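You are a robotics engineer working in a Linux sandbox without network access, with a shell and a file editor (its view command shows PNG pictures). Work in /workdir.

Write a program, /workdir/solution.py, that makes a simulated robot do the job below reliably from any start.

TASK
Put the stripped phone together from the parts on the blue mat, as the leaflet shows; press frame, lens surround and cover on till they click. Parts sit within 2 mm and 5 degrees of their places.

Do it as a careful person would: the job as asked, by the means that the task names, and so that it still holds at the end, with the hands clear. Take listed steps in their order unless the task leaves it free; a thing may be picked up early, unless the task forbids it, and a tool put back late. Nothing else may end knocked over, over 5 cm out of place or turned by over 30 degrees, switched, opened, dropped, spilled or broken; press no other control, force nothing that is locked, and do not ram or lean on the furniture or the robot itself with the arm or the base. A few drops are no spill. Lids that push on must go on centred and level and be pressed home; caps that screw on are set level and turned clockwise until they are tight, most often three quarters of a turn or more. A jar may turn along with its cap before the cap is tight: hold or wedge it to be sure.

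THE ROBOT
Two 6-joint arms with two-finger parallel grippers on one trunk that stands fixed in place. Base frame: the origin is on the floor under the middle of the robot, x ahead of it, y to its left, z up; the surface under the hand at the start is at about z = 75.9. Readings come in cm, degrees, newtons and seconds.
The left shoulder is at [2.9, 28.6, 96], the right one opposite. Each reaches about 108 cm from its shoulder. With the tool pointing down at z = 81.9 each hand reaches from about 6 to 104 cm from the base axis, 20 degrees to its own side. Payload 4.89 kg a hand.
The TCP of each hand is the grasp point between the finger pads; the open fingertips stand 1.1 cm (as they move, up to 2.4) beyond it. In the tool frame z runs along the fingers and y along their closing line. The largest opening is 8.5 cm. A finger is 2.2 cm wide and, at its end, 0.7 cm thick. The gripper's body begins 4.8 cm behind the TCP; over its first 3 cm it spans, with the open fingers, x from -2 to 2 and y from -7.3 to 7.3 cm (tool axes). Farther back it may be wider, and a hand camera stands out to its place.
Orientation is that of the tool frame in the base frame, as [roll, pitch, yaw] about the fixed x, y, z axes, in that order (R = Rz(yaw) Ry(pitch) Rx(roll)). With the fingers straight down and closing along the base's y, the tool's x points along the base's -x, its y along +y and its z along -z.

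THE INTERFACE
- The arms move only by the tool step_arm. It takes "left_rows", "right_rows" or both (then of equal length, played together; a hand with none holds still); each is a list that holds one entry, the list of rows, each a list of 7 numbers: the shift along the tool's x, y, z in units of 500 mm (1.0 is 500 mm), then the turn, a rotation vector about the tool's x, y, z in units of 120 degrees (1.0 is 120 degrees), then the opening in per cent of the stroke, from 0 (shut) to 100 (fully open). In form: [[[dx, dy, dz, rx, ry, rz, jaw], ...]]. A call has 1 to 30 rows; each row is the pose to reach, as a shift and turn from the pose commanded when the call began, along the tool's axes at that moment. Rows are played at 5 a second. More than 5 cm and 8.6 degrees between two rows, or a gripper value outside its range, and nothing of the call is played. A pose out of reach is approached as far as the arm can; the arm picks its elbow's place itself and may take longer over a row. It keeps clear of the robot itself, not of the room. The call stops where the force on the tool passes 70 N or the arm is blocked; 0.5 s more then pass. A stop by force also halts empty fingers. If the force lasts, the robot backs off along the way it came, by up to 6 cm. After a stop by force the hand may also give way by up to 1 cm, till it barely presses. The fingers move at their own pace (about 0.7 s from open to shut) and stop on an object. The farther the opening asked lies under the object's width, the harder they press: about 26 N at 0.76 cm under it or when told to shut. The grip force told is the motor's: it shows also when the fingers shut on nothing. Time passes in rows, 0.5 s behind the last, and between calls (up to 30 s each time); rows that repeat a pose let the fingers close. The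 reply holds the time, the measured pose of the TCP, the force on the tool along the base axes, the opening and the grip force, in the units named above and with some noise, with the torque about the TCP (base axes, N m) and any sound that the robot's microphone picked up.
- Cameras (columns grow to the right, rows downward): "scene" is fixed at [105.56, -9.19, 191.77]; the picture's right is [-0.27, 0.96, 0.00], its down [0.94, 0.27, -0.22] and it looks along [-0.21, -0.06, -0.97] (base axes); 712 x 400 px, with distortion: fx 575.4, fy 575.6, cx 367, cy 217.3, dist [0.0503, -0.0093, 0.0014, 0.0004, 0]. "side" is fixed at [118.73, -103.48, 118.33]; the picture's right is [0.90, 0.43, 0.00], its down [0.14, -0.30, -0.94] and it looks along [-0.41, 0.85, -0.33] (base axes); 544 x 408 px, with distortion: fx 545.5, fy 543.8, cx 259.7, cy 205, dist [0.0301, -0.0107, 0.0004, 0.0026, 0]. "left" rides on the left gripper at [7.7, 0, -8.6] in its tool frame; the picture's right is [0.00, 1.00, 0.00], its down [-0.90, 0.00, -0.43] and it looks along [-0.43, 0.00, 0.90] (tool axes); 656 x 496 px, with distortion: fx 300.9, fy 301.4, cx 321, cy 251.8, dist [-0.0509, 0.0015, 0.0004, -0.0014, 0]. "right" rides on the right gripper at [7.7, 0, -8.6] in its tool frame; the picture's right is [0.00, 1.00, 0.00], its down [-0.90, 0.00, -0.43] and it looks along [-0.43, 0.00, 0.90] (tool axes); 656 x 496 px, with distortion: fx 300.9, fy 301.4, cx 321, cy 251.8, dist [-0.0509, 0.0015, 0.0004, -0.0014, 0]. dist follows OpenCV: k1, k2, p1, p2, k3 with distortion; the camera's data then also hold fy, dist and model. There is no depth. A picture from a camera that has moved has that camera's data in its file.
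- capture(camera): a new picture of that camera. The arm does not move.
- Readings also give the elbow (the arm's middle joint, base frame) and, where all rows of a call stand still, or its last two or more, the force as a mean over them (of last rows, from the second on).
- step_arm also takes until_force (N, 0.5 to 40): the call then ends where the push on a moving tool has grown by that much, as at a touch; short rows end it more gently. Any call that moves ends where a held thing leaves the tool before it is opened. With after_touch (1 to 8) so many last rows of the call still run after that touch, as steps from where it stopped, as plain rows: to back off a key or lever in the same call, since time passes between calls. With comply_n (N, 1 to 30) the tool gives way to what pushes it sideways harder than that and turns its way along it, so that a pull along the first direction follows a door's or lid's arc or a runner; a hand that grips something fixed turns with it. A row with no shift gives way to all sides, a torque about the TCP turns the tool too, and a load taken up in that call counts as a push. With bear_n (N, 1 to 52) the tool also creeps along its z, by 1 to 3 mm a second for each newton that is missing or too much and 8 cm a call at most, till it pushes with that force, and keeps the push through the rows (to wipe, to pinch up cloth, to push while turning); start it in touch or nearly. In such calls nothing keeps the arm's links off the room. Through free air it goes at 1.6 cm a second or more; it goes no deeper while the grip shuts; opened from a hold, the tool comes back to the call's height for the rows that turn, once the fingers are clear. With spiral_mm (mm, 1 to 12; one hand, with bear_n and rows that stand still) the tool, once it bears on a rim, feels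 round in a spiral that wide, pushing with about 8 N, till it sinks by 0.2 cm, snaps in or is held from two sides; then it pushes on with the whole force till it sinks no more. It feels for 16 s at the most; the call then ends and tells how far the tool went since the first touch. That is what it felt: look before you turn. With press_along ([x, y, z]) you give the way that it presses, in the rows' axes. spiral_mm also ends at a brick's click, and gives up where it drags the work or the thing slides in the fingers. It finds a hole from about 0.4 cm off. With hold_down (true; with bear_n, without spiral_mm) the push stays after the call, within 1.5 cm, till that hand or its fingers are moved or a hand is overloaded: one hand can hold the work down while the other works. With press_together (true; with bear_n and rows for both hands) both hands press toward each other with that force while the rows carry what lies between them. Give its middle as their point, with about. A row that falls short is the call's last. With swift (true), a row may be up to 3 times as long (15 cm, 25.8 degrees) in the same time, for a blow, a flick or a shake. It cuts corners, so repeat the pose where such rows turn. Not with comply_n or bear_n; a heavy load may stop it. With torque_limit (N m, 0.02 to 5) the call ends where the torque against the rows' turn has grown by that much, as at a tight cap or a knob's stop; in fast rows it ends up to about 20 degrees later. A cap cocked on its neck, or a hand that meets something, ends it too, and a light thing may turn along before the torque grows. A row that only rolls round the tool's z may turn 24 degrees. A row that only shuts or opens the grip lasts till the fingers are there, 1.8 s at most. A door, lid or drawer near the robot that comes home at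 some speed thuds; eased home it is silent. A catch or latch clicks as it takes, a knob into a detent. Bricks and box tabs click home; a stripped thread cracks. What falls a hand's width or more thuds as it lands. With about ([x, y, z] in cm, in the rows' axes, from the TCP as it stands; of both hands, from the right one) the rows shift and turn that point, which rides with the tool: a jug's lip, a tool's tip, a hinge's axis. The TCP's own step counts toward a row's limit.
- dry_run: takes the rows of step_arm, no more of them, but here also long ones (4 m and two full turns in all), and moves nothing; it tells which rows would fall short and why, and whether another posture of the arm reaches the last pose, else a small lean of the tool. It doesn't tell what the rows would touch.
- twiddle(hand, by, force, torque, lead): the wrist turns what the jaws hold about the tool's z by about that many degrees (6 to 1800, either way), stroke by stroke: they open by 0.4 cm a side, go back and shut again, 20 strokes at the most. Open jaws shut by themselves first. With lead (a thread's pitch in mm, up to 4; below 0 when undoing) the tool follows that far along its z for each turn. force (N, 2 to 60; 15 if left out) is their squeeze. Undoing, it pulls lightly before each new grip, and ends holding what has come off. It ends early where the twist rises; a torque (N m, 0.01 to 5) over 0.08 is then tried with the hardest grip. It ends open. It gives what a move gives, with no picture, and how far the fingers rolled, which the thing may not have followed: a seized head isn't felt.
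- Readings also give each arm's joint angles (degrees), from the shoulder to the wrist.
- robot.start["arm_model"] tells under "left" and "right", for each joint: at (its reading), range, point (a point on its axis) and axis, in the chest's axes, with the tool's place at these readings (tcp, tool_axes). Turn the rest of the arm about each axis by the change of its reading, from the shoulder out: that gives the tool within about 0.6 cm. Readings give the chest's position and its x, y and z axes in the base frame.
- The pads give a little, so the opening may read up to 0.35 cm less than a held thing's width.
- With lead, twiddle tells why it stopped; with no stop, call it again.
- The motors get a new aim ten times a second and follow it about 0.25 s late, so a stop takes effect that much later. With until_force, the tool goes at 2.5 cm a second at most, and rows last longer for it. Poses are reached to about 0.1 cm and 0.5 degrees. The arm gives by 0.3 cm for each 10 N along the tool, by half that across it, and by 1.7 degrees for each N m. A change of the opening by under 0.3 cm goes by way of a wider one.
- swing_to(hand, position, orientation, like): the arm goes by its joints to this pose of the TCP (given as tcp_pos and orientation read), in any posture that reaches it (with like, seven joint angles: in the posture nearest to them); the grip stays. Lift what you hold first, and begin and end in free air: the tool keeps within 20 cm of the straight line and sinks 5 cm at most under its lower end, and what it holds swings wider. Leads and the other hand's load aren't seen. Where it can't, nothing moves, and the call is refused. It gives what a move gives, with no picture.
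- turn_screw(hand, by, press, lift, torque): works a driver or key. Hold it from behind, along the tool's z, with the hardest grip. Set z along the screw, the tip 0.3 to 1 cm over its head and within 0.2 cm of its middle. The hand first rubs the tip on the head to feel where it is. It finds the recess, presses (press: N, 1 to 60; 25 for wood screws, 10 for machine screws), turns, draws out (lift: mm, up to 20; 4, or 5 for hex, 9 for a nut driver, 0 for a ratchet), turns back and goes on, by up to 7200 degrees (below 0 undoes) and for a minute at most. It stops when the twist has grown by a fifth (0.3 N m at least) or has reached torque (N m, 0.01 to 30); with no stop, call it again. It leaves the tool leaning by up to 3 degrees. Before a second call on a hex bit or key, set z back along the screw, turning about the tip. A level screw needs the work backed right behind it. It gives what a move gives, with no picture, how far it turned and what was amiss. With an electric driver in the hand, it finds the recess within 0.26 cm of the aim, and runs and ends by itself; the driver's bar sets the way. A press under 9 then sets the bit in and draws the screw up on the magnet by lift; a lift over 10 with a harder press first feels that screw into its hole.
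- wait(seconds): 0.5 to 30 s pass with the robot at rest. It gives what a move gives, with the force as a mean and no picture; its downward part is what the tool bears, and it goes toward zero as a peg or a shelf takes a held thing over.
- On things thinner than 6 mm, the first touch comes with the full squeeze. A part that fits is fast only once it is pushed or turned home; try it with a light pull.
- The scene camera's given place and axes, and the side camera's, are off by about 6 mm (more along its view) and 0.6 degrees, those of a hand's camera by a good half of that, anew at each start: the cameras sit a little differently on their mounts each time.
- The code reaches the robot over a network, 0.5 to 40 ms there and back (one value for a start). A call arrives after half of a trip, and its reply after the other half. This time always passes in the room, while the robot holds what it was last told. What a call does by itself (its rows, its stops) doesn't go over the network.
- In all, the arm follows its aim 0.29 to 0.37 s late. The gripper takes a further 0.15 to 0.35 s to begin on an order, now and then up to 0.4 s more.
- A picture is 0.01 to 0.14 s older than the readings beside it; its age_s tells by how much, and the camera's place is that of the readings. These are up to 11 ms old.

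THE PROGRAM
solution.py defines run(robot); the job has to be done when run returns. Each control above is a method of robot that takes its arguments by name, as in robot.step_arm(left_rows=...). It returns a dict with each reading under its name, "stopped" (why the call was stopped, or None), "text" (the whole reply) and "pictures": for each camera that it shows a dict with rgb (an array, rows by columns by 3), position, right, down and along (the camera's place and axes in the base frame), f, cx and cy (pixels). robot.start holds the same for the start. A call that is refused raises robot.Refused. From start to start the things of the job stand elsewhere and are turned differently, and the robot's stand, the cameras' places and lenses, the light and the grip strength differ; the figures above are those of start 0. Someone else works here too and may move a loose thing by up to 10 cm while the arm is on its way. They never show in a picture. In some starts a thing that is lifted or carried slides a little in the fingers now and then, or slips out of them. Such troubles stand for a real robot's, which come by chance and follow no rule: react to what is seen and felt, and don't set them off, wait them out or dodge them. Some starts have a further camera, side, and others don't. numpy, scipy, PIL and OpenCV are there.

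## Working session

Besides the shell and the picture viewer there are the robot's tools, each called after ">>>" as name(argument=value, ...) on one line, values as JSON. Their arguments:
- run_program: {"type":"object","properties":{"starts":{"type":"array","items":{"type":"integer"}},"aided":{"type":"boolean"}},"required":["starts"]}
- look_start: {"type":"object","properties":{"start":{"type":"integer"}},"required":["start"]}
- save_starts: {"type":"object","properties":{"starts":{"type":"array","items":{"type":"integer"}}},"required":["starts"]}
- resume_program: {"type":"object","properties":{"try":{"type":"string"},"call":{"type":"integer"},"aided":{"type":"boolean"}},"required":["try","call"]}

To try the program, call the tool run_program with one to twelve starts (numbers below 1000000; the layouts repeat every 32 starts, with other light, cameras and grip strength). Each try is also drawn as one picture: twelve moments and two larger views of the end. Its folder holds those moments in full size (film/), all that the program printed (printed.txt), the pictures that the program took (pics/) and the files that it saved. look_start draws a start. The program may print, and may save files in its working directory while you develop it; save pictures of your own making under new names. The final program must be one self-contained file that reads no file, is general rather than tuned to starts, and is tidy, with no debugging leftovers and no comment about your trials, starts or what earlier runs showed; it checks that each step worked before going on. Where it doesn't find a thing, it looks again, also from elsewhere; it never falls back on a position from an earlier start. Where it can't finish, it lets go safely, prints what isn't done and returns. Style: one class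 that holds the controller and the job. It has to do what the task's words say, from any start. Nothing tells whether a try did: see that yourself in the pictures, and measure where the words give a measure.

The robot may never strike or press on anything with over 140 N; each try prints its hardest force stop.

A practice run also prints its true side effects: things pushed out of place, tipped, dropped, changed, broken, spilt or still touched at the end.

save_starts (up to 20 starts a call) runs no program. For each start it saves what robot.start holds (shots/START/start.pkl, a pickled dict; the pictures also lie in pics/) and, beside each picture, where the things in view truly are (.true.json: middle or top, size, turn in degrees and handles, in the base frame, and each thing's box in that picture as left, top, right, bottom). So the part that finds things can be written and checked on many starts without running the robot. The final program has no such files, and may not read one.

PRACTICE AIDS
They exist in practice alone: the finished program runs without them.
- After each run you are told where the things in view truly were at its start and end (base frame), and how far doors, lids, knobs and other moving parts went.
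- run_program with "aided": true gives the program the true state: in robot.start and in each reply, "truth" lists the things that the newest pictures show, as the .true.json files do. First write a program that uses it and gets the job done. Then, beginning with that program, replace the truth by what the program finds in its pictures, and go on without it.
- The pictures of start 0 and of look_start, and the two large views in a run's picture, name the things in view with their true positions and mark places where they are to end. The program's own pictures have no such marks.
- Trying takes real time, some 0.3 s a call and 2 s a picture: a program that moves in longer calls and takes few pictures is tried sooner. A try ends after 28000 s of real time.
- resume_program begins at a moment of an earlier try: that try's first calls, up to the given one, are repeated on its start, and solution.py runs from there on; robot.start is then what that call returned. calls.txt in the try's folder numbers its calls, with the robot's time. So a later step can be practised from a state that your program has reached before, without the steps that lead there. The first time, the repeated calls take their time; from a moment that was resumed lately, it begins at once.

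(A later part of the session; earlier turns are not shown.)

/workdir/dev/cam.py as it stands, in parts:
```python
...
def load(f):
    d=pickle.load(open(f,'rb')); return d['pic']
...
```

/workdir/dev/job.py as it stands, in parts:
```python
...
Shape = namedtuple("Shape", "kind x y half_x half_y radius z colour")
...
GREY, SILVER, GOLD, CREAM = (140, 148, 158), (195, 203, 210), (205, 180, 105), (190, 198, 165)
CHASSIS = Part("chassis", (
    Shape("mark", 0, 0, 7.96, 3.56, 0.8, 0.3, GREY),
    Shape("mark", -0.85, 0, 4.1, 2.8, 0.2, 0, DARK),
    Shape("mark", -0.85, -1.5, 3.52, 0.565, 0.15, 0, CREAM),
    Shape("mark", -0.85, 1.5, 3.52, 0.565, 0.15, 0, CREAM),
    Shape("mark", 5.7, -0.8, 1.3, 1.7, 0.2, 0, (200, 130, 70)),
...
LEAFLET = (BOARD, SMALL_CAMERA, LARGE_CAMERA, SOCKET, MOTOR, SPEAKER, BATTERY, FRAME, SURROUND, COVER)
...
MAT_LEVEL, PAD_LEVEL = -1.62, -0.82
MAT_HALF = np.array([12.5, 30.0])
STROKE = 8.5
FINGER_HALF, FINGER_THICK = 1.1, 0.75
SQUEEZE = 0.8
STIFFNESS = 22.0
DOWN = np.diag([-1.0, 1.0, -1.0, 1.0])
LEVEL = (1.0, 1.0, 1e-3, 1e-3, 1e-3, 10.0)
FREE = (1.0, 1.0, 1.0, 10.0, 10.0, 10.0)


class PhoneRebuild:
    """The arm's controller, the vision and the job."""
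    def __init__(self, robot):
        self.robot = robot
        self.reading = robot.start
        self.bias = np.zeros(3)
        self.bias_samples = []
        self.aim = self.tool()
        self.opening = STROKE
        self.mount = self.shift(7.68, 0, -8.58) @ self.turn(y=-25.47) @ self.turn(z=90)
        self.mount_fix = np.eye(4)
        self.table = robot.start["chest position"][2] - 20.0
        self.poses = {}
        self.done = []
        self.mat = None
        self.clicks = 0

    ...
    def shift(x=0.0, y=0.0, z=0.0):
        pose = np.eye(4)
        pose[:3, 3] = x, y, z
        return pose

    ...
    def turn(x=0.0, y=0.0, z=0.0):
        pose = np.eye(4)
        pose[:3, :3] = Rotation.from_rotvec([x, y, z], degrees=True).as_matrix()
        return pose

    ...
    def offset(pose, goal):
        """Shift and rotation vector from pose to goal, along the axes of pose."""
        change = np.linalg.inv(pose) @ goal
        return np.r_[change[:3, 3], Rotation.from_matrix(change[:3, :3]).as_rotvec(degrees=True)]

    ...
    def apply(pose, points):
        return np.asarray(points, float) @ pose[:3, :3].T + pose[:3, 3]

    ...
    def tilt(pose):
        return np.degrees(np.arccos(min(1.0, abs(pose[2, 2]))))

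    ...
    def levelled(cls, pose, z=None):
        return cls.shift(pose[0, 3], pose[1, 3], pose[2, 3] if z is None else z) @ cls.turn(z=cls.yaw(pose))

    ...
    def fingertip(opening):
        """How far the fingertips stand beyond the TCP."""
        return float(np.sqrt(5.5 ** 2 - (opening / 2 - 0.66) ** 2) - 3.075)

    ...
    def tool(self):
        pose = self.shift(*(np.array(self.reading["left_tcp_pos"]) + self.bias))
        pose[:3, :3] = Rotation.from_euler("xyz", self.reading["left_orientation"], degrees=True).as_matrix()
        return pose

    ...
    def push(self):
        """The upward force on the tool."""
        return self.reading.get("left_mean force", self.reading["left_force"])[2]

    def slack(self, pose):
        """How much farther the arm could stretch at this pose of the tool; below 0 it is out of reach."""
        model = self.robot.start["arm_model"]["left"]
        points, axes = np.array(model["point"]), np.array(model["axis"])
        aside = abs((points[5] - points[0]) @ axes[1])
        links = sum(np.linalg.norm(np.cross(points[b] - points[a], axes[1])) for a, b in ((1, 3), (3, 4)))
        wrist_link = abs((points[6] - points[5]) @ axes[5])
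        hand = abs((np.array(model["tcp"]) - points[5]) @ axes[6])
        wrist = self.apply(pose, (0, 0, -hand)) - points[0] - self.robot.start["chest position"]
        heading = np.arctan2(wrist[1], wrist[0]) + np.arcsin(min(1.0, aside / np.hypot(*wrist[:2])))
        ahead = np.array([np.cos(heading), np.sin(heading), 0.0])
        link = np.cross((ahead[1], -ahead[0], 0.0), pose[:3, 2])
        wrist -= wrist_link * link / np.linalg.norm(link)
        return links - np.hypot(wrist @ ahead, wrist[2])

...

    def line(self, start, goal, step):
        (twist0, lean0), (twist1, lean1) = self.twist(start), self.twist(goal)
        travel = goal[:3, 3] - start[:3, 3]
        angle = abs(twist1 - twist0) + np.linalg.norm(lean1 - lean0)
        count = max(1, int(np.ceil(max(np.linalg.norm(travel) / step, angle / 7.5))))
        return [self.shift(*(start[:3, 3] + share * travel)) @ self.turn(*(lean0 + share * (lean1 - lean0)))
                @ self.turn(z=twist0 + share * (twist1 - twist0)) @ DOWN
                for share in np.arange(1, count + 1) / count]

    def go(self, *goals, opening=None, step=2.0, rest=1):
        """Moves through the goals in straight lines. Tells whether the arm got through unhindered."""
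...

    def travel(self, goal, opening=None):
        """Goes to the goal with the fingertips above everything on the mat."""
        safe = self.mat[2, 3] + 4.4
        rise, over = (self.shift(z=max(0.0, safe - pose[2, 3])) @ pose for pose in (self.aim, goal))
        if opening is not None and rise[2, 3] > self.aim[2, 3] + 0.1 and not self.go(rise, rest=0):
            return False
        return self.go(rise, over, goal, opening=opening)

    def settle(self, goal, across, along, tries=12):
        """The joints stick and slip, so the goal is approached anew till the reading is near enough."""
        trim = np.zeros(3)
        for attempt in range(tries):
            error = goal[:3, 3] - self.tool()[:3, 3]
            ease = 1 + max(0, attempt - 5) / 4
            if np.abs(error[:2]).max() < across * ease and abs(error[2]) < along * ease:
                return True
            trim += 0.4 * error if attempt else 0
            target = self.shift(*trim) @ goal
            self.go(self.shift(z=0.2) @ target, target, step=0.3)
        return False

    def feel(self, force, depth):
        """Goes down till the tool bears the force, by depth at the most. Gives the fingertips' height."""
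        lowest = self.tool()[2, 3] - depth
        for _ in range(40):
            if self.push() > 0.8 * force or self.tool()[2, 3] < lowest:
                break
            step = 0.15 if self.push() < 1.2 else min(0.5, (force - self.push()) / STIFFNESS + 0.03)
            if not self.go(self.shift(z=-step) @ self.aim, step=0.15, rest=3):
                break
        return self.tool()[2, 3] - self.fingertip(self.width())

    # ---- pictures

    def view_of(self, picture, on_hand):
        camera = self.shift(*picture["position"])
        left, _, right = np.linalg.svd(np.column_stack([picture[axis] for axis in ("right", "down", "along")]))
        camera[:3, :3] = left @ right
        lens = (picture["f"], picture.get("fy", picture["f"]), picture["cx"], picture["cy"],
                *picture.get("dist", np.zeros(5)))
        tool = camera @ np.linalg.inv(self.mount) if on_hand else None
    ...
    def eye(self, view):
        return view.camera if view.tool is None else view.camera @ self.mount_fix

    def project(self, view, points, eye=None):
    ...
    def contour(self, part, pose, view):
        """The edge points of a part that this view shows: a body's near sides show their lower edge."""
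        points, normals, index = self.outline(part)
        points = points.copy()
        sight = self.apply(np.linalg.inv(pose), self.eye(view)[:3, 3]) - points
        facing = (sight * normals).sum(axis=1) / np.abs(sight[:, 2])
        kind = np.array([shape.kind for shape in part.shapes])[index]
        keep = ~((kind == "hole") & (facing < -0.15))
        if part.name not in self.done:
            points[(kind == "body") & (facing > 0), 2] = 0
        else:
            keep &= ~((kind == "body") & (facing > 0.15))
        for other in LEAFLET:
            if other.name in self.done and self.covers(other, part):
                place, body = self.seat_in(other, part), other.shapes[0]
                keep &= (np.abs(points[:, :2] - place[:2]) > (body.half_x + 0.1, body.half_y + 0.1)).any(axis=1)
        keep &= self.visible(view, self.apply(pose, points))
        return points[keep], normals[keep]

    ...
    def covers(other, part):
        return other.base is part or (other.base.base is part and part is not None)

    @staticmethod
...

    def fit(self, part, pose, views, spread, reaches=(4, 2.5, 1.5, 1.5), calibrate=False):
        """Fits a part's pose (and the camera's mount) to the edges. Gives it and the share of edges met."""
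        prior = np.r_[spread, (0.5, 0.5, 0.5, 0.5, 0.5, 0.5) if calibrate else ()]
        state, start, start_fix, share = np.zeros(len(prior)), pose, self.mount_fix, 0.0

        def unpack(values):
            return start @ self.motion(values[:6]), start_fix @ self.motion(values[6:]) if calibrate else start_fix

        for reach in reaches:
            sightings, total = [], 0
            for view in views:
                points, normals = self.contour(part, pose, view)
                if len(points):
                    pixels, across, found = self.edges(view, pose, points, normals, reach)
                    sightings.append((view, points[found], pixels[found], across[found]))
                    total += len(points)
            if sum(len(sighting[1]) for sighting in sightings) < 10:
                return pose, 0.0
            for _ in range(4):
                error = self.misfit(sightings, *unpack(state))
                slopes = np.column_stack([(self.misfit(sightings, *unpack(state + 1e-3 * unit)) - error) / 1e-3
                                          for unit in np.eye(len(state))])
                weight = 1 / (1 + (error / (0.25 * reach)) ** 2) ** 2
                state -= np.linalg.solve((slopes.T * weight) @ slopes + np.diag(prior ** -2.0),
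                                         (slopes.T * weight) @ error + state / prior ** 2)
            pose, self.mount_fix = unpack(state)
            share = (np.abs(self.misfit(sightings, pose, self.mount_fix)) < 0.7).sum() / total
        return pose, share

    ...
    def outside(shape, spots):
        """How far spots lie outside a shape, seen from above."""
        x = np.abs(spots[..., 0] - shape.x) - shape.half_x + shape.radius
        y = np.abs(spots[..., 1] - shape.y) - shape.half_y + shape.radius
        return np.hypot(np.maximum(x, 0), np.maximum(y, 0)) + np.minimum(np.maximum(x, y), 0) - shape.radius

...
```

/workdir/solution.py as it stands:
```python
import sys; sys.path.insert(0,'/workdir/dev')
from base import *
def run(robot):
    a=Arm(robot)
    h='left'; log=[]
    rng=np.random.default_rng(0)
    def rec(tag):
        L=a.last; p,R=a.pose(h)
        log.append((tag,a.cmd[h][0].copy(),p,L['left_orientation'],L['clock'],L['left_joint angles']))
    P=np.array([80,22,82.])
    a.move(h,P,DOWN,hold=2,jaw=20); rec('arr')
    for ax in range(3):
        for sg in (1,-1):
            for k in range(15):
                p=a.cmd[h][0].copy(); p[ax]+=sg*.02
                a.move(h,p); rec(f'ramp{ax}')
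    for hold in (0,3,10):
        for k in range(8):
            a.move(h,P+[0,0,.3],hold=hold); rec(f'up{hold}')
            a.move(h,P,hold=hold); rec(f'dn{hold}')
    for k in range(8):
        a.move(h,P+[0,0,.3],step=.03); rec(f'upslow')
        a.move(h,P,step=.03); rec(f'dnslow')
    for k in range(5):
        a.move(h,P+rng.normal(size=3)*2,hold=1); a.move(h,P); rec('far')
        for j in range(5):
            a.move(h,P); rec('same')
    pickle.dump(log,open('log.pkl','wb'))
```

```bash
cd /workdir; python3 - <<'EOF'
s=open('dev/job.py').read()

# --- arm part
a=s.index('    def slack(self, pose):'); b=s.index('    def line(self, start')
s=s[:a]+'''    def posture(self, pose):
        """For a pose of the tool: how much farther the arm could stretch, its heading, and its last joint."""
        model = self.robot.start["arm_model"]["left"]
        points, axes = np.array(model["point"]), np.array(model["axis"])
        aside = abs((points[5] - points[0]) @ axes[1])
        links = sum(np.linalg.norm(np.cross(points[b] - points[a], axes[1])) for a, b in ((1, 3), (3, 4)))
        wrist_link = abs((points[6] - points[5]) @ axes[5])
        hand = abs((np.array(model["tcp"]) - points[5]) @ axes[6])
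        wrist = self.apply(pose, (0, 0, -hand)) - points[0] - self.robot.start["chest position"]
        heading = np.arctan2(wrist[1], wrist[0]) + np.arcsin(min(1.0, aside / np.hypot(*wrist[:2])))
        ahead = np.array([np.cos(heading), np.sin(heading), 0.0])
        link = np.cross((ahead[1], -ahead[0], 0.0), pose[:3, 2])
        wrist -= wrist_link * link / np.linalg.norm(link)
        roll = np.arctan2(-link @ pose[:3, 1], -link @ pose[:3, 0])
        return links - np.hypot(wrist @ ahead, wrist[2]), np.degrees(heading), np.degrees(roll)

    def allowed(self, pose):
        """Whether the arm reaches a pose, with the camera clear of what stands beside the mat."""
        slack, _, roll = self.posture(pose)
        camera = self.apply(np.linalg.inv(self.mat) @ pose, self.mount[:3, 3])
        return slack > 0.8 and abs(roll) < 171 and abs(camera[1]) < MAT_HALF[1] + 1

    def twist(self, pose):
        """The turn of the tool about its axis, counted within the range of the last joint, and its lean."""
        near = sum(self.posture(pose)[1:])
        twist = (self.yaw(pose @ DOWN) - near + 180) % 360 - 180 + near
        return twist, Rotation.from_matrix((pose @ DOWN @ self.turn(z=-twist))[:3, :3]).as_rotvec(degrees=True)

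'''+s[b:]

a=s.index('    def travel(self, goal'); b=s.index('    # ---- pictures')
s=s[:a]+'''    def travel(self, goal, opening=None):
        """Goes to the goal with the fingertips above everything on the mat."""
        safe = self.mat[2, 3] + CARRY_LEVEL + self.fingertip(1.3)
        rise, over = (self.shift(z=max(0.0, safe - pose[2, 3])) @ pose for pose in (self.aim, goal))
        if opening is not None and rise[2, 3] > self.aim[2, 3] + 0.1 and not self.go(rise, rest=0):
            return False
        return self.go(rise, over, goal, opening=opening)

    def settle(self, goal, across, along, tries=16):
        """The joints stick and slip, so the goal is approached anew till the reading is near enough."""
        trim = np.zeros(3)
        for attempt in range(tries):
            target = self.shift(*trim) @ goal
            self.go(*([self.shift(z=0.25) @ target] if attempt else []), target, step=0.3, rest=3)
            error = goal[:3, 3] - self.tool()[:3, 3]
            ease = 1 + max(0, attempt - 7) / 4
            if self.push() > TOUCH or (np.abs(error[:2]).max() < across * ease and abs(error[2]) < along * ease):
                return
            trim += 0.35 * error

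    def feel(self, force, depth):
        """Goes down till the tool bears the force, by depth at the most. Gives the fingertips' height."""
        lowest = self.tool()[2, 3] - depth
        for _ in range(40):
            if self.push() > 0.8 * force or self.tool()[2, 3] < lowest:
                break
            step = 0.15 if self.push() < 1.2 else min(0.5, (force - self.push()) / STIFFNESS + 0.03)
            if not self.go(self.shift(z=-step) @ self.aim, step=0.15, rest=3):
                break
        return self.tool()[2, 3] - self.fingertip(self.width())

'''+s[b:]

s=s.replace('''        if part.name not in self.done:
            points[(kind == "body") & (facing > 0), 2] = 0
        else:
            keep &= ~((kind == "body") & (facing > 0.15))
''','''        if self.in_place(part, pose):
            keep &= ~((kind == "body") & (facing > 0.15))
        else:
            points[(kind == "body") & (facing > 0), 2] = 0
''')
s=s.replace('''        return other.base is part or (other.base.base is part and part is not None)
''','''        return part in (other.base, other.base.base)
''')
s=s.replace('''STIFFNESS = 22.0
''','''STIFFNESS, TOUCH = 22.0, 2.0
CARRY_LEVEL = 1.7
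FIXTURE = Shape("body", 0, 0, 9.3, 4.7, 0, 0.3, GREY)
WORK_CENTRE, WORK_REACH = np.array([72.0, 15.0, 78.1]), (25, 30)
''')
s=s.replace('''LEVEL = (1.0, 1.0, 1e-3, 1e-3, 1e-3, 10.0)
FREE = (1.0, 1.0, 1.0, 10.0, 10.0, 10.0)
''','''# How far a fit may take a pose: x, y, z, and the turns about them.
SLIDING = (1.0, 1.0, 1e-3, 1e-3, 1e-3, 10.0)
LEVEL = (1.0, 1.0, 1.0, 1e-3, 1e-3, 10.0)
FREE = (1.0, 1.0, 1.0, 10.0, 10.0, 10.0)
''')
s=s.replace('''        self.table = robot.start["chest position"][2] - 20.0
        self.poses = {}
''','''        self.poses = {}
        self.pads = []
''')
s+='''
    # ---- setting up

    def find_chassis(self):
        home = self.aim
        for x, y in ((0, 0), (0, 15), (-10, -10), (10, 0)):
            self.go(self.shift(x, y) @ home, step=4)
            scene = self.view_of(self.robot.capture(camera="scene")["pictures"]["scene"], False)
            for view in (self.look(), scene):
                found = self.search(CHASSIS, view, WORK_CENTRE, WORK_REACH)
                if found and found[0][0] > 0.33 and self.calibrate(found[0][1]):
                    return True
        return False

    def calibrate(self, pose):
        """Learns how the camera sits on the hand, from views round the chassis and a touch of its floor."""
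        self.mat, views = pose, []
        self.travel(pose @ self.shift(0, 0, 14) @ DOWN)
        found = self.search(CHASSIS, self.look(), pose[:3, 3], 5)
        if not found or found[0][0] < 0.33:
            return False
        pose = found[0][1]
        for x, y, z, yaw in ((1, 0, 12, 0), (1, 2, 7, 40), (1, 3, 4.5, 90), (5, 0, 4.5, 0), (0, -3, 4.5, -90),
                             (-1, 0, 4, 0)):
            self.go(pose @ self.shift(x, y, z) @ self.turn(z=yaw) @ DOWN)
            views.append(self.look())
            pose, share = self.fit(CHASSIS, pose, views, LEVEL, (8, 5, 3, 1.5), calibrate=len(views) > 1)
            if share < 0.5:
                return False
        self.go(pose @ self.shift(CHASSIS.shapes[1].x, 0, 3.4) @ DOWN, opening=0, rest=5)
        rise = self.feel(3, 2.0) - pose[2, 3]
        self.mount_fix = self.shift(*(rise * views[0].camera[2, :3])) @ self.mount_fix
        self.poses[CHASSIS.name] = self.mat = self.shift(z=rise) @ pose
        return self.push() > TOUCH

    def survey(self):
        """Finds the loose parts in views of the whole mat, the large ones first."""
        stations = []
        for y in (17, 0, -17):
            target = self.mat @ self.shift(0, y, PAD_LEVEL)
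            poses = [target @ self.turn(y=-lean) @ self.shift(2, 0, 15) @ DOWN for lean in range(0, 40, 3)]
            self.travel(next(filter(self.allowed, poses), poses[-1]), opening=STROKE)
            stations.append((self.look(), target[:3, 3]))
        taken = [(FIXTURE, self.mat)]
        for part in sorted(self.loose(), key=lambda part: -part.shapes[0].half_y):
            found = [pair for view, centre in stations for pair in self.search(part, view, centre, 15)]
            self.poses.pop(part.name, None)
            for _, pose in sorted(found, key=lambda pair: -pair[0]):
                if self.clearance([pose[:3, 3]], taken) > 0:
                    self.poses[part.name] = self.upright(part, pose)
                    taken.append((part.shapes[0], pose))
                    break
        self.pads = self.pads or taken

    def loose(self):
        return [part for part in LEAFLET if part.name not in self.done]

    def clearance(self, points, things):
        return min((self.outside(shape, self.apply(np.linalg.inv(pose), points)).min() for shape, pose in things),
                   default=np.inf)

    def neighbours(self, part):
        return [(other.shapes[0], self.poses[other.name]) for other in self.loose()
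                if other is not part and other.name in self.poses]

    def upright(self, part, pose):
        """Of the ways round in which a part looks the same, the one nearest to the phone's."""
        pitch = 360 / part.turns
        return pose @ self.turn(z=pitch * np.round(self.yaw(np.linalg.inv(pose) @ self.mat) / pitch))

    def seat(self, part):
        return self.poses[part.base.name] @ self.shift(*part.seat)

    def in_place(self, part, pose):
        if part.base is None or part.base.name not in self.poses:
            return False
        error = self.offset(self.seat(part), pose)
        return np.hypot(*error[:2]) < 0.18 and abs(error[2]) < 0.15 and np.linalg.norm(error[3:]) < 4.5

    # ---- taking a part

    def grasp(self, part, pose):
        """The best pose of the tool to hold a part, and the part's width there. It leans only for reach."""
        body, options = part.shapes[0], []
        depth = np.clip(pose[2, 3] - self.mat[2, 3] - MAT_LEVEL - 0.03, -0.03, 0.3)
        for side in (0, 180, 90, -90):
            width = 2 * (body.half_x if side % 180 else body.half_y)
            if width > STROKE - 0.6:
                continue
            tip = self.fingertip(width)
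            fingers = [(x, sign * (width / 2 + y), 0) for x in (-1.1, 0, 1.1) for y in (0.2, 1.15) for sign in (-1, 1)]
            room = self.clearance(self.apply(pose @ self.turn(z=side), fingers), self.neighbours(part))
            cost = 5 * bool(side) + 100 * max(0.0, -room)
            reach = self.turn(z=side) @ self.shift(z=body.z - part.bite + tip) @ DOWN
            if self.allowed(self.seat(part) @ reach):
                options.append((cost + abs(self.twist(pose @ reach)[0]) / 15, pose @ reach, width))
            for lean in range(10, 60, 5):
                slope, height = np.tan(np.radians(lean)), depth + body.z / 2
                corner = (min(height / slope, 2 * FINGER_HALF) - height * slope) / 2
                for skew in (0, -10, 10, -20, 20) if width < 3 else (0,):
                    reach = (self.turn(z=side + skew) @ self.shift(corner, 0, -depth) @ self.turn(y=lean)
                             @ self.shift(-FINGER_HALF, 0, tip) @ DOWN)
                    options.append((cost + 30 + lean + 1.5 * abs(skew), pose @ reach, width))
        options.sort(key=lambda option: option[0])
        return next((option[1:] for option in options if self.allowed(option[1])), (None, None))

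    def inspect(self, part):
        """Finds a part from close by, near where it was last seen. Gives its pose, or None."""
        pose = self.poses.get(part.name)
        tool, width = (None, None) if pose is None else self.grasp(part, pose)
        if tool is None:
            return None
        inward = -np.sign(self.offset(self.mat, pose)[1]) * self.mat[:3, 1]
        self.travel(self.shift(*(4 * inward + (-1, 0, 7))) @ tool, opening=width + 3)
        views = [self.look()]
        found = [pair for pair in self.search(part, views[0], pose[:3, 3], 4) if pair[0] > 0.3]
        if not found:
            return None
        pose, _ = self.fit(part, self.upright(part, found[0][1]), views, SLIDING)
        tool, width = self.grasp(part, pose)
        if tool is None:
            return None
        self.travel(self.shift(z=2.8) @ tool, opening=width + 3)
        views.append(self.look())
        pose, share = self.fit(part, pose, views, LEVEL, (12, 8, 4, 2.5, 1.5))
        level = min(self.mat[2, 3] + np.array([MAT_LEVEL, PAD_LEVEL]), key=lambda level: abs(level - pose[2, 3]))
        if abs(level - pose[2, 3]) < 0.15:
            pose, share = self.fit(part, self.levelled(pose, level), views, SLIDING)
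        return pose if share > 0.5 else None

    def pick(self, part, pose):
        """Grips a part and lifts it. Gives its pose in the tool's frame, or None."""
        tool, width = self.grasp(part, pose)
        skew = np.radians(self.yaw(np.linalg.inv(pose) @ tool @ DOWN))
        self.travel(self.shift(z=0.8) @ tool, opening=width * (1 + abs(np.sin(2 * skew)) / 2) + 0.8)
        self.settle(tool, 0.12, 0.025)
        hold = np.linalg.inv(self.tool()) @ pose
        self.grip(width - SQUEEZE)
        if not -0.5 < self.width() - width < 0.15:
            self.let_go()
            return None
        self.go(self.shift(z=1.0) @ self.aim, step=0.5, rest=0)
        hold[1, 3] = 0
        return self.shift(*hold[:3, 3]) @ self.levelled_in_hand(tool, pose)

    def levelled_in_hand(self, tool, pose):
        """The pads turn a part square to them."""
        skew = (self.yaw(np.linalg.inv(pose) @ tool @ DOWN) + 45) % 90 - 45
        square = np.linalg.inv(tool) @ pose @ self.turn(z=skew)
        square[:3, 3] = 0
        return square

    def let_go(self):
        self.grip(self.width() + 0.6)
        self.go(self.shift(z=1.0) @ self.aim, step=0.5, rest=0)

    def free_spot(self, part, hold):
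        """A pose on the bare mat, near the arm, where the part can be set down as it is held."""
        body, pose = part.shapes[0], self.levelled(self.tool() @ hold, self.mat[2, 3] + MAT_LEVEL)
        footprint = [(x, y, 0) for x in np.linspace(-1, 1, 7) * max(body.half_x, FINGER_HALF)
                     for y in np.linspace(-1, 1, 9) * (body.half_y + 1.2)]
        things, options = self.pads + self.neighbours(part), []
        for x in np.arange(-11, 11.1, 0.5):
            for y in np.arange(-22, 22.1, 1.0):
                spot = pose.copy()
                spot[:2, 3] = self.apply(self.mat, (x, y, 0))[:2]
                points = self.apply(spot, footprint)
                edge = (MAT_HALF - np.abs(self.apply(np.linalg.inv(self.mat), points)[:, :2])).min()
                room = min(self.clearance(points, things), edge, 1.5)
                options.append((room - 0.2 * x - 0.02 * np.linalg.norm(spot[:2, 3] - pose[:2, 3]) - 10 * (room < 0.3), spot))
        options.sort(key=lambda option: -option[0])
        return next(spot for _, spot in options if self.allowed(spot @ np.linalg.inv(hold))
                    and self.posture(spot @ self.shift(z=10) @ DOWN)[0] > 2)

    def set_down(self, part, hold):
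        spot = self.free_spot(part, hold)
        self.travel(self.shift(z=0.7) @ spot @ np.linalg.inv(hold))
        self.feel(TOUCH, 1.0)
        self.let_go()
        self.poses[part.name] = spot

    # ---- putting a part in

    def measure(self, part, near):
        """Looks at a part of the phone from above the seat that is to be filled, and updates its pose."""
        self.travel(near @ self.shift(1.5, 0, 4.8) @ DOWN, opening=STROKE)
        pose, share = self.fit(part, self.poses[part.name], [self.look()], SLIDING, (6, 4, 2.5, 1.5, 1.5))
        if share > 0.45:
            self.poses[part.name] = pose
        return share > 0.45

    def check_hold(self, part, hold):
        """Sees how the part sits in the fingers. Gives its pose in the tool's frame, or None."""
        view = self.look()
        across = np.abs(hold[1, :2])
        spread = (*(0.3 - 0.27 * across), 0.02, *(0.1 + 0.4 * across), 0.5)
        pose, share = self.fit(part, view.tool @ hold, [view], spread)
        return np.linalg.inv(view.tool) @ pose if share > 0.4 else None

    def put_in(self, part, hold):
        """Lowers the held part into its seat as far as the fingers go, and lets go."""
        seat = self.seat(part)
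        self.travel(self.shift(z=part.rim + 1.2) @ seat @ np.linalg.inv(hold))
        seen = self.check_hold(part, hold)
        hold = hold if seen is None else seen
        goal = seat @ np.linalg.inv(hold)
        for attempt in range(10):
            self.settle(self.shift(z=part.rim + 0.15) @ goal, 0.03, 0.1)
            self.feel(3, part.rim + 0.4)
            error = self.offset(seat, self.tool() @ hold)
            if np.abs(error[:2]).max() < 0.07 and error[2] < max(part.rim - 0.04, 0.06):
                break
        self.let_go()
        self.poses[part.name] = seat

    def press(self, part):
        """Presses a part home with shut fingers. Gives how high it still stands."""
        seat, heights = self.seat(part), []
        for x, y, z in part.presses:
            self.travel(seat @ self.shift(x, y, z + 0.45 + self.fingertip(0)) @ DOWN, opening=0)
            heights.append(self.feel(30 if part.clicks else 5, 0.9) - seat[2, 3] - z)
        return max(heights, key=abs)

    def install(self, part):
        for _ in range(6):
            self.measure(part.base, self.seat(part))
            pose = self.inspect(part)
            if pose is None:
                self.survey()
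                continue
            self.poses[part.name] = pose
            hold = self.pick(part, pose)
            if hold is None:
                continue
            if self.tilt(self.aim) > 5:
                self.set_down(part, hold)
                continue
            self.put_in(part, hold)
            self.measure(part, self.seat(part))
            height = self.press(part)
            self.done.append(part.name)
            return True
        return False

    def finish(self):
        if self.mat is not None:
            self.go(self.shift(z=3) @ self.aim)
            self.go(self.mat @ self.shift(-10, 5, 22) @ DOWN, opening=STROKE, step=3)
        missing = [part.name for part in self.loose()]
        print("Not in place: " + ", ".join(missing) + "." if missing else "The phone is put together.")

    def run(self):
        if self.find_chassis():
            self.survey()
            for part in self.loose():
                if not self.install(part):
                    break
        self.finish()


def run(robot):
    PhoneRebuild(robot).run()
'''
open('dev/job.py','w').write(s)
EOF
cat > dev/dbg.py <<'EOF'


# ======== debug wrapper (development only)
import pickle, time, json, os, sys
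np.set_printoptions(suppress=True, precision=3, linewidth=220)
CFG = json.load(open('/workdir/dev/cfg.json'))
LOG = []
def log(*a):
    LOG.append(' '.join(str(x) for x in a))
    with open('log.txt', 'a') as f: f.write(LOG[-1] + '\n')
class Proxy:
    def __init__(s, r): s.r = r; s.start = r.start; s.Refused = r.Refused; s.n = 0; s.last = None; s.truth = r.start.get('truth')
    def __getattr__(s, name):
        f = getattr(s.r, name)
        def call(**kw):
            out = f(**kw); s.n += 1
            if out.get('truth'): s.truth = out['truth']
            if name != 'capture':
                with open('steps.txt', 'a') as h:
                    h.write(f"{s.n} t={out.get('clock')} p={out.get('left_tcp_pos')} o={out.get('left_orientation')} F={out.get('left_mean force', out.get('left_force'))} M={out.get('left_moment')} w={out.get('left_grip_width')} g={out.get('left_finger_force')} aim={np.round(s.job.aim[:3,3]-s.job.bias,2)}\n")
                extra = [l for l in out['text'].split('\n') if not any(l.startswith(k) for k in ('left_', 'right_', 'clock', 'chest'))]
                extra = ' | '.join(l for l in extra if l.strip())
                if out['stopped'] or extra not in CFG.get('quiet', []): log(f'  [{s.n}] TEXT', out['stopped'], extra[:400])
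            return out
        return call
class Debug(PhoneRebuild):
    depth = 0
    def rel(s, pose):
        return None if pose is None else (s.offset(s.mat, pose) if s.mat is not None else s.offset(np.eye(4), pose))
    def say(s, *a): log(f'[{s.robot.n}]' + ' ' * s.depth, *a)
    def look(s):
        v = super().look(); s.k = s.robot.n
        pickle.dump(dict(view=(v.rgb.astype(np.uint8), *v[1:]), state=s.state()), open(f'v{s.k:04d}.pkl', 'wb'))
        return v
    def state(s):
        return {k: v for k, v in s.__dict__.items() if k not in ('robot', 'reading', 'depth') and not k.startswith('_')} | {'pads': [(tuple(a), b) for a, b in s.pads]}
    def fit(s, part, pose, views, spread, *a, **k):
        p, share = super().fit(part, pose, views, spread, *a, **k)
        s.say(f'fit {part.name} v{s.k} n={len(views)} share={share:.2f}', s.rel(p), 'moved', s.offset(pose, p), *(['fix', s.offset(np.eye(4), s.mount_fix)] if k.get('calibrate') else []))
        v = views[-1]; pts, _ = s.contour(part, p, v)
        if len(pts):
            px = s.project(v, s.apply(p, pts)); lo = np.maximum(px.min(0) - 25, 0).astype(int); hi = (px.max(0) + 25).astype(int)
            im = v.rgb[lo[1]:hi[1], lo[0]:hi[0], ::-1].astype(np.uint8); z = max(1, int(640 / max(im.shape)))
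            im = cv2.resize(im, None, fx=z, fy=z, interpolation=cv2.INTER_CUBIC)
            for q in px: cv2.circle(im, tuple(np.rint(((q - lo + .5) * z - .5) * 16).astype(int).tolist()), 14, (0, 0, 255), -1, cv2.LINE_AA, 4)
            cv2.imwrite(f'f{s.k:04d}_{part.name.replace(" ", "_")}.jpg', im)
        return p, share
    def search(s, part, view, *a, **k):
        f = super().search(part, view, *a, **k)
        s.say(f'search {part.name}', *[f'{sc:.2f}@{s.rel(p)[[0,1,5]].round(1)}' for sc, p in f])
        return f
    def settle(s, goal, *a, **k):
        n = s.robot.n; r = super().settle(goal, *a, **k)
        s.say(f'settle x{s.robot.n-n} err', s.tool()[:3, 3] - goal[:3, 3], s.offset(goal, s.tool())[3:], f'F={s.push():.1f}'); return r
    def feel(s, force, *a, **k):
        n = s.robot.n; r = super().feel(force, *a, **k)
        s.say(f'feel({force}) x{s.robot.n-n} tips={r-s.mat[2,3]:.3f} at', s.rel(s.tool())[:2], s.reading.get('left_mean force'), 'clicks', s.clicks); return r
    def grip(s, o, *a, **k):
        r = super().grip(o, *a, **k); s.say(f'grip {o:.2f} -> {s.width()} g={s.reading["left_finger_force"]} F={s.reading.get("left_mean force")} tips={s.tool()[2,3]-s.fingertip(s.width())-s.mat[2,3]:.3f}'); return r
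    def install(s, part):
        pickle.dump(dict(state=s.state(), n=s.robot.n, start={k: v for k, v in s.robot.start.items() if k != 'pictures'}), open(f'state_{LEAFLET.index(part)}.pkl', 'wb'))
        s.say('=== INSTALL', part.name, 't', s.reading['clock'])
        if CFG.get('stop') == LEAFLET.index(part): return False
        return super().install(part)
def wrap(name):
    def method(s, *a, **k):
        s.depth += 1; r = getattr(super(Debug, s), name)(*a, **k); s.depth -= 1
        shown = s.offset(np.eye(4), r) if isinstance(r, np.ndarray) and r.shape == (4, 4) else r
        s.say(name, getattr(a[0], 'name', '') if a else '', '->', shown); return r
    setattr(Debug, name, method)
for name in CFG['wrap']:
    if hasattr(PhoneRebuild, name): wrap(name)
def run(robot):
    t = time.time(); P = Proxy(robot)
    if CFG.get('resume'):
        d = pickle.load(open(CFG['resume'], 'rb')); P.start = d['start']; P.n = d['n']
        J = Debug(P); P.job = J; J.__dict__.update(d['state']); J.pads = [(Shape(*a), b) for a, b in J.pads]
        if 'left_tcp_pos' in robot.start: J.reading = robot.start
        else: J.go()
        for part in J.loose():
            if not J.install(part): break
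        J.finish()
    else:
        J = Debug(P); P.job = J; J.run()
    print('calls', P.n, 'clock', J.reading['clock'], 'clicks', J.clicks, f'real {time.time()-t:.0f}s')
EOF
cat > dev/mk.py <<'EOF'
import sys,json
cfg=dict(wrap=['calibrate','survey','inspect','pick','set_down','measure','check_hold','put_in','press'],quiet=[''])
for a in sys.argv[1:]:
    if '=' in a:
        k,v=a.split('=',1); cfg[k]=int(v) if v.lstrip('-').isdigit() else v
json.dump(cfg,open('/workdir/dev/cfg.json','w'))
s=open('/workdir/dev/job.py').read()
if 'final' not in sys.argv: s+=open('/workdir/dev/dbg.py').read()
open('/workdir/solution.py','w').write(s)
EOF
python3 dev/mk.py stop=1; python3 - <<'EOF'
import sys,pickle,types,glob; sys.path.insert(0,'/workdir/dev')
from job import *
np.set_printoptions(suppress=True,precision=3,linewidth=200)
st=pickle.load(open(f'/workdir/shots/5/start.pkl','rb'))
PhoneRebuild.width
J=PhoneRebuild(types.SimpleNamespace(start=st))
for f in sorted(glob.glob('/workdir/runs/005_start5/v*.pkl'))[::4]:
    d=pickle.load(open(f,'rb')); J.reading=d['last']
    print(np.array(J.posture(J.tool())),J.reading['left_joint angles'],J.twist(J.tool()))
print(repr(J.reading['text']))
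EOF
```

```text
[ 30.438  18.363 -18.363] [-18.4, 31.9, 0.0, 102.4, 134.3, 90.0, -18.4] (np.float64(7.105427357601002e-15), array([-0., -0., -0.]))
[30.459  7.752 -7.752] [-7.7, 31.6, 0.0, 102.4, 134.0, 90.0, -7.8] (np.float64(6.217248937900877e-15), array([-0., -0.,  0.]))
[28.311 -4.078  4.078] [4.1, 34.2, 0.0, 98.6, 132.8, 90.0, 4.0] (np.float64(7.993605777301127e-15), array([-0., -0., -0.]))
[  9.481 -12.605  12.605] [12.6, 56.4, 0.0, 55.8, 112.2, 90.0, 12.6] (np.float64(5.329070518200751e-15), array([-0., -0.,  0.]))
[ 10.618 -19.032  19.032] [19.0, 54.6, 0.0, 59.1, 113.6, 90.0, 19.0] (np.float64(7.105427357601002e-15), array([-0., -0., -0.]))
[ 13.987 -24.385  24.385] [24.4, 50.1, 0.0, 68.1, 118.2, 90.0, 24.4] (np.float64(7.105427357601002e-15), array([-0., -0., -0.]))
[ 22.303 -12.929 103.03 ] [12.9, 40.4, 0.0, 86.7, 127.3, 90.0, 103.0] (np.float64(90.10017453314671), array([-0.1, -0.2,  0. ]))
[29.545 -2.336 92.336] [2.4, 32.8, 0.0, 100.7, 133.6, 89.9, 92.4] (np.float64(90.00017453314675), array([-0.1, -0.2, -0. ]))
[29.013 19.795 70.306] [-19.8, 33.4, 0.0, 99.8, 133.4, 89.9, 70.3] (np.float64(90.10017453314671), array([-0.1, -0.2,  0. ]))
[ 31.192   6.029 -95.929] [-6.0, 30.9, 0.0, 103.7, 134.7, 90.0, -95.9] (np.float64(-89.9), array([ 0. , -0.1,  0. ]))
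[ 10.587 -14.333 -75.567] [14.3, 54.6, 0.0, 59.0, 113.6, 90.0, -75.5] (np.float64(-89.9), array([ 0., -0.,  0.]))
[50.125 -6.831  5.7  ] [6.8, 28.8, 0.0, 134.8, 198.2, 93.9, 5.7] (np.float64(0.1000000000000032), array([  0.061, -34.8  ,  -0.   ]))
[17.866 -3.77   3.77 ] [3.8, 34.9, 0.0, 77.3, 112.4, 90.1, 3.8] (np.float64(1.4210854715202004e-14), array([ 0. , -0.2, -0. ]))
"clock: 101.8\nleft_tcp_pos: [75.67, 23.99, 91.86]\nleft_orientation: [180.0, 0.2, -180.0]\nleft_force: [0.3, 0.7, -0.1]\nleft_mean force: [-0.13, 0.68, 0.03]\nleft_moment: [0.02, 0.03, 0.0]\nleft_grip_width: 8.52\nleft_finger_force: 0.2\nleft_joint angles: [3.8, 34.9, 0.0, 77.3, 112.4, 90.1, 3.8]\nleft_elbow: [30.22, 39.48, 131.02]\nright_tcp_pos: [63.69, -20.5, 107.18]\nright_orientation: [180.0, 0.0, 180.0]\nright_force: [-0.7, 0.6, 0.1]\nright_mean force: [-0.14, 0.35, 0.21]\nright_moment: [-0.02, -0.02, 0.0]\nright_grip_width: 8.53\nright_finger_force: 0.2\nright_joint angles: [7.9, 15.4, 0.0, 82.8, 98.2, 90.0, 7.9]\nright_elbow: [17.16, -39.76, 137.06]\nleft joints allow a turn about the tool's z of: [170.0, -170.0]\nchest position: [0.01, 0.0, 96.02]\nchest axes: [[1.0, 0.0001, 0.0], [-0.0001, 1.0, 0.0], [0.0, 0.0, 1.0]]"
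```

>>> run_program(starts=[5], aided=true)

```text
start 5: the program ran to its end; ended at 142 s after 68 calls; force stops 0; side effects: none; picture: runs/008_start5/film.png
truly, at the start (base frame, cm): logic board middle [80.6, 11.0, 77.5], turned -90.0 degrees; large camera middle [81.3, 3.2, 77.5], turned -90.0 degrees; small camera middle [81.3, -1.8, 77.5], turned -90.0 degrees; socket board middle [75.3, 3.2, 77.5], turned -90.0 degrees; phone loudspeaker middle [75.3, -2.3, 77.5], turned -90.0 degrees; vibration motor middle [68.3, -2.3, 77.5], turned -90.0 degrees; phone battery middle [70.3, 11.5, 77.5], turned -90.0 degrees; inner frame middle [72.8, 36.8, 77.6], turned -90.0 degrees; lens surround middle [68.3, 3.2, 77.5], turned -90.0 degrees; teal phone cover middle [74.6, 48.3, 77.4], turned -90.0 degrees; phone rebuild leaflet middle [66.2, -33.6, 89.2], turned -99.0 degrees; phone chassis middle [72.8, 24.0, 78.2], turned -90.0 degrees; blue repair mat middle [72.8, 24.0, 77.1], turned -90.0 degrees; electric glue remover middle [88.3, -12.2, 77.2], turned -38.0 degrees; opened phone middle [91.1, -25.2, 76.6], turned -9.0 degrees; charging port middle [89.9, -32.7, 76.7], slid to -0.0 (shut 0.0, open 0.0)
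truly, at the end (base frame, cm): logic board middle [78.6, 24.0, 78.3], turned -90.0 degrees; large camera middle [81.3, 3.2, 77.5], turned -90.0 degrees; small camera middle [81.3, -1.8, 77.5], turned -90.0 degrees; socket board middle [75.3, 3.2, 77.5], turned -90.0 degrees; phone loudspeaker middle [75.3, -2.3, 77.5], turned -90.0 degrees; vibration motor middle [68.3, -2.3, 77.5], turned -90.0 degrees; phone battery middle [70.3, 11.5, 77.5], turned -90.0 degrees; inner frame middle [72.8, 36.8, 77.6], turned -90.0 degrees; lens surround middle [68.3, 3.2, 77.5], turned -90.0 degrees; teal phone cover middle [74.6, 48.3, 77.4], turned -90.0 degrees; phone chassis middle [72.8, 24.0, 78.2], turned -90.0 degrees; blue repair mat middle [72.8, 24.0, 77.1], turned -90.0 degrees; phone rebuild leaflet middle [66.2, -33.6, 89.2], turned -99.0 degrees; electric glue remover middle [88.3, -12.2, 77.2], turned -38.0 degrees; screw tray middle [92.5, 40.0, 76.6], turned -86.0 degrees; opened phone middle [91.1, -25.2, 76.6], turned -9.0 degrees
truly, parts that move: charging port slides from 0 (shut) to 0 (open) mm: -0 at the start, -0 to -0 on the way, -0 at the end; glue remover switch slides from 0 (shut) to 6 (open) mm: 0 at the start, 0 to 0 on the way, 0 at the end; screwdriver swivel turns from 0 (shut) to 360 (open) degrees: 0 at the start, 0 to 0 on the way, 0 at the end
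Not in place: small camera, large camera, socket board, vibration motor, loudspeaker, battery, inner frame, lens surround, cover.
calls 68 clock 141.7 clicks 0 real 227s
```

```bash
cd /workdir/runs/008_start5; cut -c1-260 log.txt | grep -v "joints allow" | head -120; grep -c "joints allow" log.txt; grep "TEXT" log.txt | cut -d' ' -f4- | sort | uniq -c | sort -rn | head
```

```text
[3] search chassis 0.62@[72.  23.7  0. ] 0.17@[ 85.7  37.7 -84. ] 0.16@[ 80.1   9.4 -88. ]
[5]  search chassis 0.74@[0.3 0.3 0. ] 0.18@[ -3.4   0.3 180. ] 0.15@[ 3.9  0.  -4. ]
[7]  fit chassis v7 n=1 share=0.99 [ 0.242  0.183  0.299  0.    -0.     0.08 ] moved [-0.038 -0.097  0.299  0.    -0.     0.08 ]
[9]  fit chassis v9 n=2 share=0.72 [ 0.499  0.364  0.339  0.    -0.     0.045] moved [ 0.257  0.181  0.04   0.    -0.    -0.034] fix [ 0.133  0.19   0.103 -0.14   0.124  0.053]
[11]  fit chassis v11 n=3 share=0.75 [ 0.661  0.346  0.41  -0.    -0.     1.083] moved [ 0.162 -0.018  0.07  -0.    -0.     1.037] fix [ 0.235  0.451  0.138  0.06  -0.039 -1.111]
[13]  fit chassis v13 n=4 share=0.98 [ 0.805  0.23   0.385  0.    -0.     0.063] moved [ 0.142 -0.118 -0.024  0.    -0.    -1.02 ] fix [-0.091  0.383  0.165 -0.387  0.342  0.184]
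[15]  fit chassis v15 n=5 share=0.96 [ 0.803  0.226  0.372  0.    -0.     0.034] moved [-0.001 -0.005 -0.013  0.    -0.    -0.029] fix [-0.095  0.362  0.178 -0.424  0.341  0.21 ]
[17]  fit chassis v17 n=6 share=0.96 [ 0.801  0.226  0.215  0.    -0.    -0.012] moved [-0.002  0.    -0.157  0.    -0.    -0.046] fix [-0.1    0.303  0.318 -0.395  0.348  0.266]
[27]  feel(3) x9 tips=0.043 at [-0.001  0.239] [-0.03, 0.22, 2.58] clicks 0
[27] calibrate  -> True
[34]  search inner frame 0.66@[ 0.  12.8  0. ] 0.35@[ 1.7 24.3  0. ] 0.29@[  -5.3   12.8 -180. ]
[34]  search inner frame 0.75@[-0.  12.9  0. ] 0.34@[0.3 0.  0. ] 0.27@[  -3.1  -11.8 -180. ]
[34]  search inner frame 0.27@[  -7.3  -25.4 -180. ] 0.24@[  7.8 -20.4  88. ] 0.24@[  8.4 -15.3 -92. ]
[34]  search cover 0.75@[ 2.  24.3  0. ] 0.39@[ 0.3 12.8  0. ] 0.35@[  -2.5   24.3 -180. ]
[34]  search cover 0.47@[ 0.3 13.2  0. ] 0.35@[-4.2 13.2  0. ] 0.32@[  1.4 -12.3  -4. ]
[34]  search cover 0.31@[  8.1 -20.1  88. ] 0.30@[-0.  -1.9  0. ] 0.30@[  9.  -13.6 -92. ]
[34]  search logic board 0.19@[ 6.4 12.9  5.7] 0.14@[  6.   16.8 177.6] 0.14@[ 7.8 24.   5.7]
[34]  search logic board 0.59@[  7.8 -13.    0. ] 0.18@[ 6.4 13.2  5.7] 0.18@[6.  0.2 0. ]
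[34]  search logic board 0.58@[  7.8 -12.9   0. ] 0.15@[  8.   -9.  177.6] 0.15@[  -4.5  -18.9 -176.6]
[34]  search battery 0.26@[-3.4 25.  91.7] 0.26@[ -2.6  13.1 -90.7] 0.22@[  0.8  13.1 -90.7]
[34]  search battery 0.66@[ -2.6 -12.5   0. ] 0.28@[-0.8 -0.   0. ] 0.26@[-0.5 12.2  0. ]
[34]  search battery 0.70@[ -2.3 -12.6   0. ] 0.24@[  1.  -12.6   0. ] 0.23@[  5.4 -12.8 177.6]
[34]  search socket board 0.30@[-6.4  2.  91.7] 0.28@[  4.8  15.  177.6] 0.24@[  5.1  11.7 177.6]
[34]  search socket board 0.27@[-6.4  2.5 91.7] 0.25@[  4.8  14.9 177.6] 0.24@[  6.4  15.1 -90.7]
[34]  search socket board 0.36@[  2.5 -20.8   0. ] 0.21@[ -6.5  -1.9 -90.7] 0.21@[  2.1  -1.9 -90.7]
[34]  search lens surround 0.33@[  5.9  14.8 177.6] 0.19@[  7.5  26.1 177.6] 0.15@[  4.9  11.8 -90.7]
[34]  search lens surround 0.40@[  7.6 -10.9   0. ] 0.30@[ 5.9 15.   0. ] 0.26@[  9.3 -11.1 160.4]
[34]  search lens surround 0.79@[ -4.5 -20.8   0. ] 0.40@[  7.7 -11.1   0. ] 0.24@[ -5.5 -11.3  86. ]
[34]  search loudspeaker 0.25@[-6.1  2.1  0. ] 0.16@[ 7.2  2.3 82.2] 0.16@[ 5.3 14.8 -2. ]
[34]  search loudspeaker 0.24@[-6.2  2.1  0. ] 0.24@[  2.    1.8 -87.1] 0.23@[  7.6 -14.9  -4. ]
[34]  search loudspeaker 0.53@[  2.5 -26.3   0. ] 0.28@[  6.9 -13.1  -5.1] 0.26@[  7.6 -15.   -5.1]
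[34]  search large camera 0.43@[ 5.3 11.1  0. ] 0.42@[ 5.3 12.3  0. ] 0.35@[6.4 3.9 0. ]
[34]  search large camera 0.41@[ 5.4 12.5  0. ] 0.40@[ 5.4 11.4  0. ] 0.37@[ 9.  -1.3  0. ]
[34]  search large camera 0.54@[  8.5 -20.8   0. ] 0.43@[  8.4 -25.7   0. ] 0.39@[ -3.6 -20.8  63.7]
[34]  search vibration motor 0.29@[-8.6  2.5  0. ] 0.29@[9.  2.5 0. ] 0.26@[13.1 26.9  0. ]
[34]  search vibration motor 0.53@[-3.7  1.5  0. ] 0.50@[2.2 1.5 0. ] 0.46@[-3.7 -1.5  0. ]
[34]  search vibration motor 0.54@[ -4.5 -26.3   0. ] 0.38@[-7.4 -2.4  0. ] 0.29@[-8.8 -2.4  0. ]
[34]  search small camera 0.72@[-6.2  3.8  0. ] 0.69@[6.4 3.8 0. ] 0.45@[ 5.3 11.1  0. ]
[34]  search small camera 0.60@[ 9.1 -1.4  0. ] 0.58@[9.1 1.5 0. ] 0.56@[ 6.4 -4.2  0. ]
[34]  search small camera 0.70@[-6.2 -3.8  0. ] 0.69@[  8.4 -25.7   0. ] 0.65@[ 6.4 -3.8  0. ]
[34] survey  -> None
[34] === INSTALL logic board t 56.1
[36]  fit chassis v36 n=1 share=1.00 [-0.016  0.009 -0.     0.    -0.     0.008] moved [-0.016  0.009 -0.     0.    -0.     0.008]
[36] measure chassis -> True
[38]  search logic board 0.55@[  7.8 -13.    0. ] 0.14@[  8.   -8.9 177.6]
[38]  fit logic board v38 n=1 share=0.86 [  7.806 -12.992  -0.82   -0.      0.     -0.046] moved [ 0.026  0.033 -0.     0.     0.    -0.057]
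[40]  fit logic board v40 n=2 share=0.87 [  7.815 -13.003  -0.847  -0.      0.     -0.096] moved [ 0.009 -0.011 -0.027  0.    -0.    -0.05 ]
[40]  fit logic board v40 n=2 share=0.87 [  7.799 -12.999  -0.82   -0.      0.     -0.136] moved [-0.016  0.004 -0.     0.     0.    -0.039]
[40] inspect logic board -> [80.597 10.905 77.322  0.     0.    -0.147]
[43]  settle x1 err [-0.021  0.014 -0.015] [-0.    -0.2   -0.047] F=-0.1
[44]  grip 5.87 -> 6.62 g=30.6 F=[0.09, -0.07, 0.15] tips=-0.749
[45] pick logic board -> [  -0.014    0.       1.806    0.    -180.      -0.   ]
[47]   fit logic board v47 n=1 share=0.84 [ 5.707  0.021  1.557 -0.08   0.057 -0.071] moved [-0.02   0.001  0.002 -0.     0.302  0.071]
[47]  check_hold logic board -> [   0.006    0.001    1.804   -0.112 -179.698   -0.001]
[52]  settle x5 err [ 0.    -0.015 -0.039] [0.001 0.102 0.025] F=-0.5
[55]  feel(3) x3 tips=0.250 at [5.705 0.044] [-0.57, -0.05, 3.95] clicks 0
[56]  grip 7.22 -> 7.27 g=0.0 F=[-0.13, -0.1, 0.03] tips=0.454
[57] put_in logic board -> None
[60]  fit logic board v60 n=1 share=0.92 [ 5.724  0.039 -0.     0.    -0.    -0.119] moved [-0.005  0.029  0.     0.     0.    -0.127]
[60] measure logic board -> True
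[66]  feel(5) x5 tips=0.299 at [ 5.835 -0.159] [-0.78, 0.08, 6.45] clicks 0
[66] press logic board -> 0.009303079693999072
[66] === INSTALL small camera t 137.9
51
     22 TEXT None left joints allow a turn about the tool's z of: [170.0, -170.0]
     16 TEXT None left joints allow a turn about the tool's z of: [180.0, -170.0]
      8 TEXT None left joints allow a turn about the tool's z of: [180.0, -160.0]
      1 TEXT None left joints allow a turn about the tool's z of: [90.0, -250.0]
      1 TEXT None left joints allow a turn about the tool's z of: [260.0, -80.0]
      1 TEXT None left joints allow a turn about the tool's z of: [210.0, -130.0]
      1 TEXT None left joints allow a turn about the tool's z of: [190.0, -150.0]
      1 TEXT None left joints allow a turn about the tool's z of: [160.0, -180.0]
```

```bash
cd /workdir; sed -i "s/for k in ('left_', 'right_', 'clock', 'chest')/for k in ('left_', 'right_', 'clock', 'chest', 'left joints allow', 'right joints allow')/" dev/dbg.py; sed -n 60,70p runs/008_start5/calls.txt | cut -c1-150; python3 dev/mk.py resume=/workdir/runs/008_start5/state_1.pkl
```

```text
60 126.8 s capture
61 129.5 s step_arm
62 131.2 s step_arm
63 132.9 s step_arm
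64 134.6 s step_arm
65 136.2 s step_arm
66 137.9 s step_arm
67 139.2 s step_arm
68 141.7 s step_arm
```

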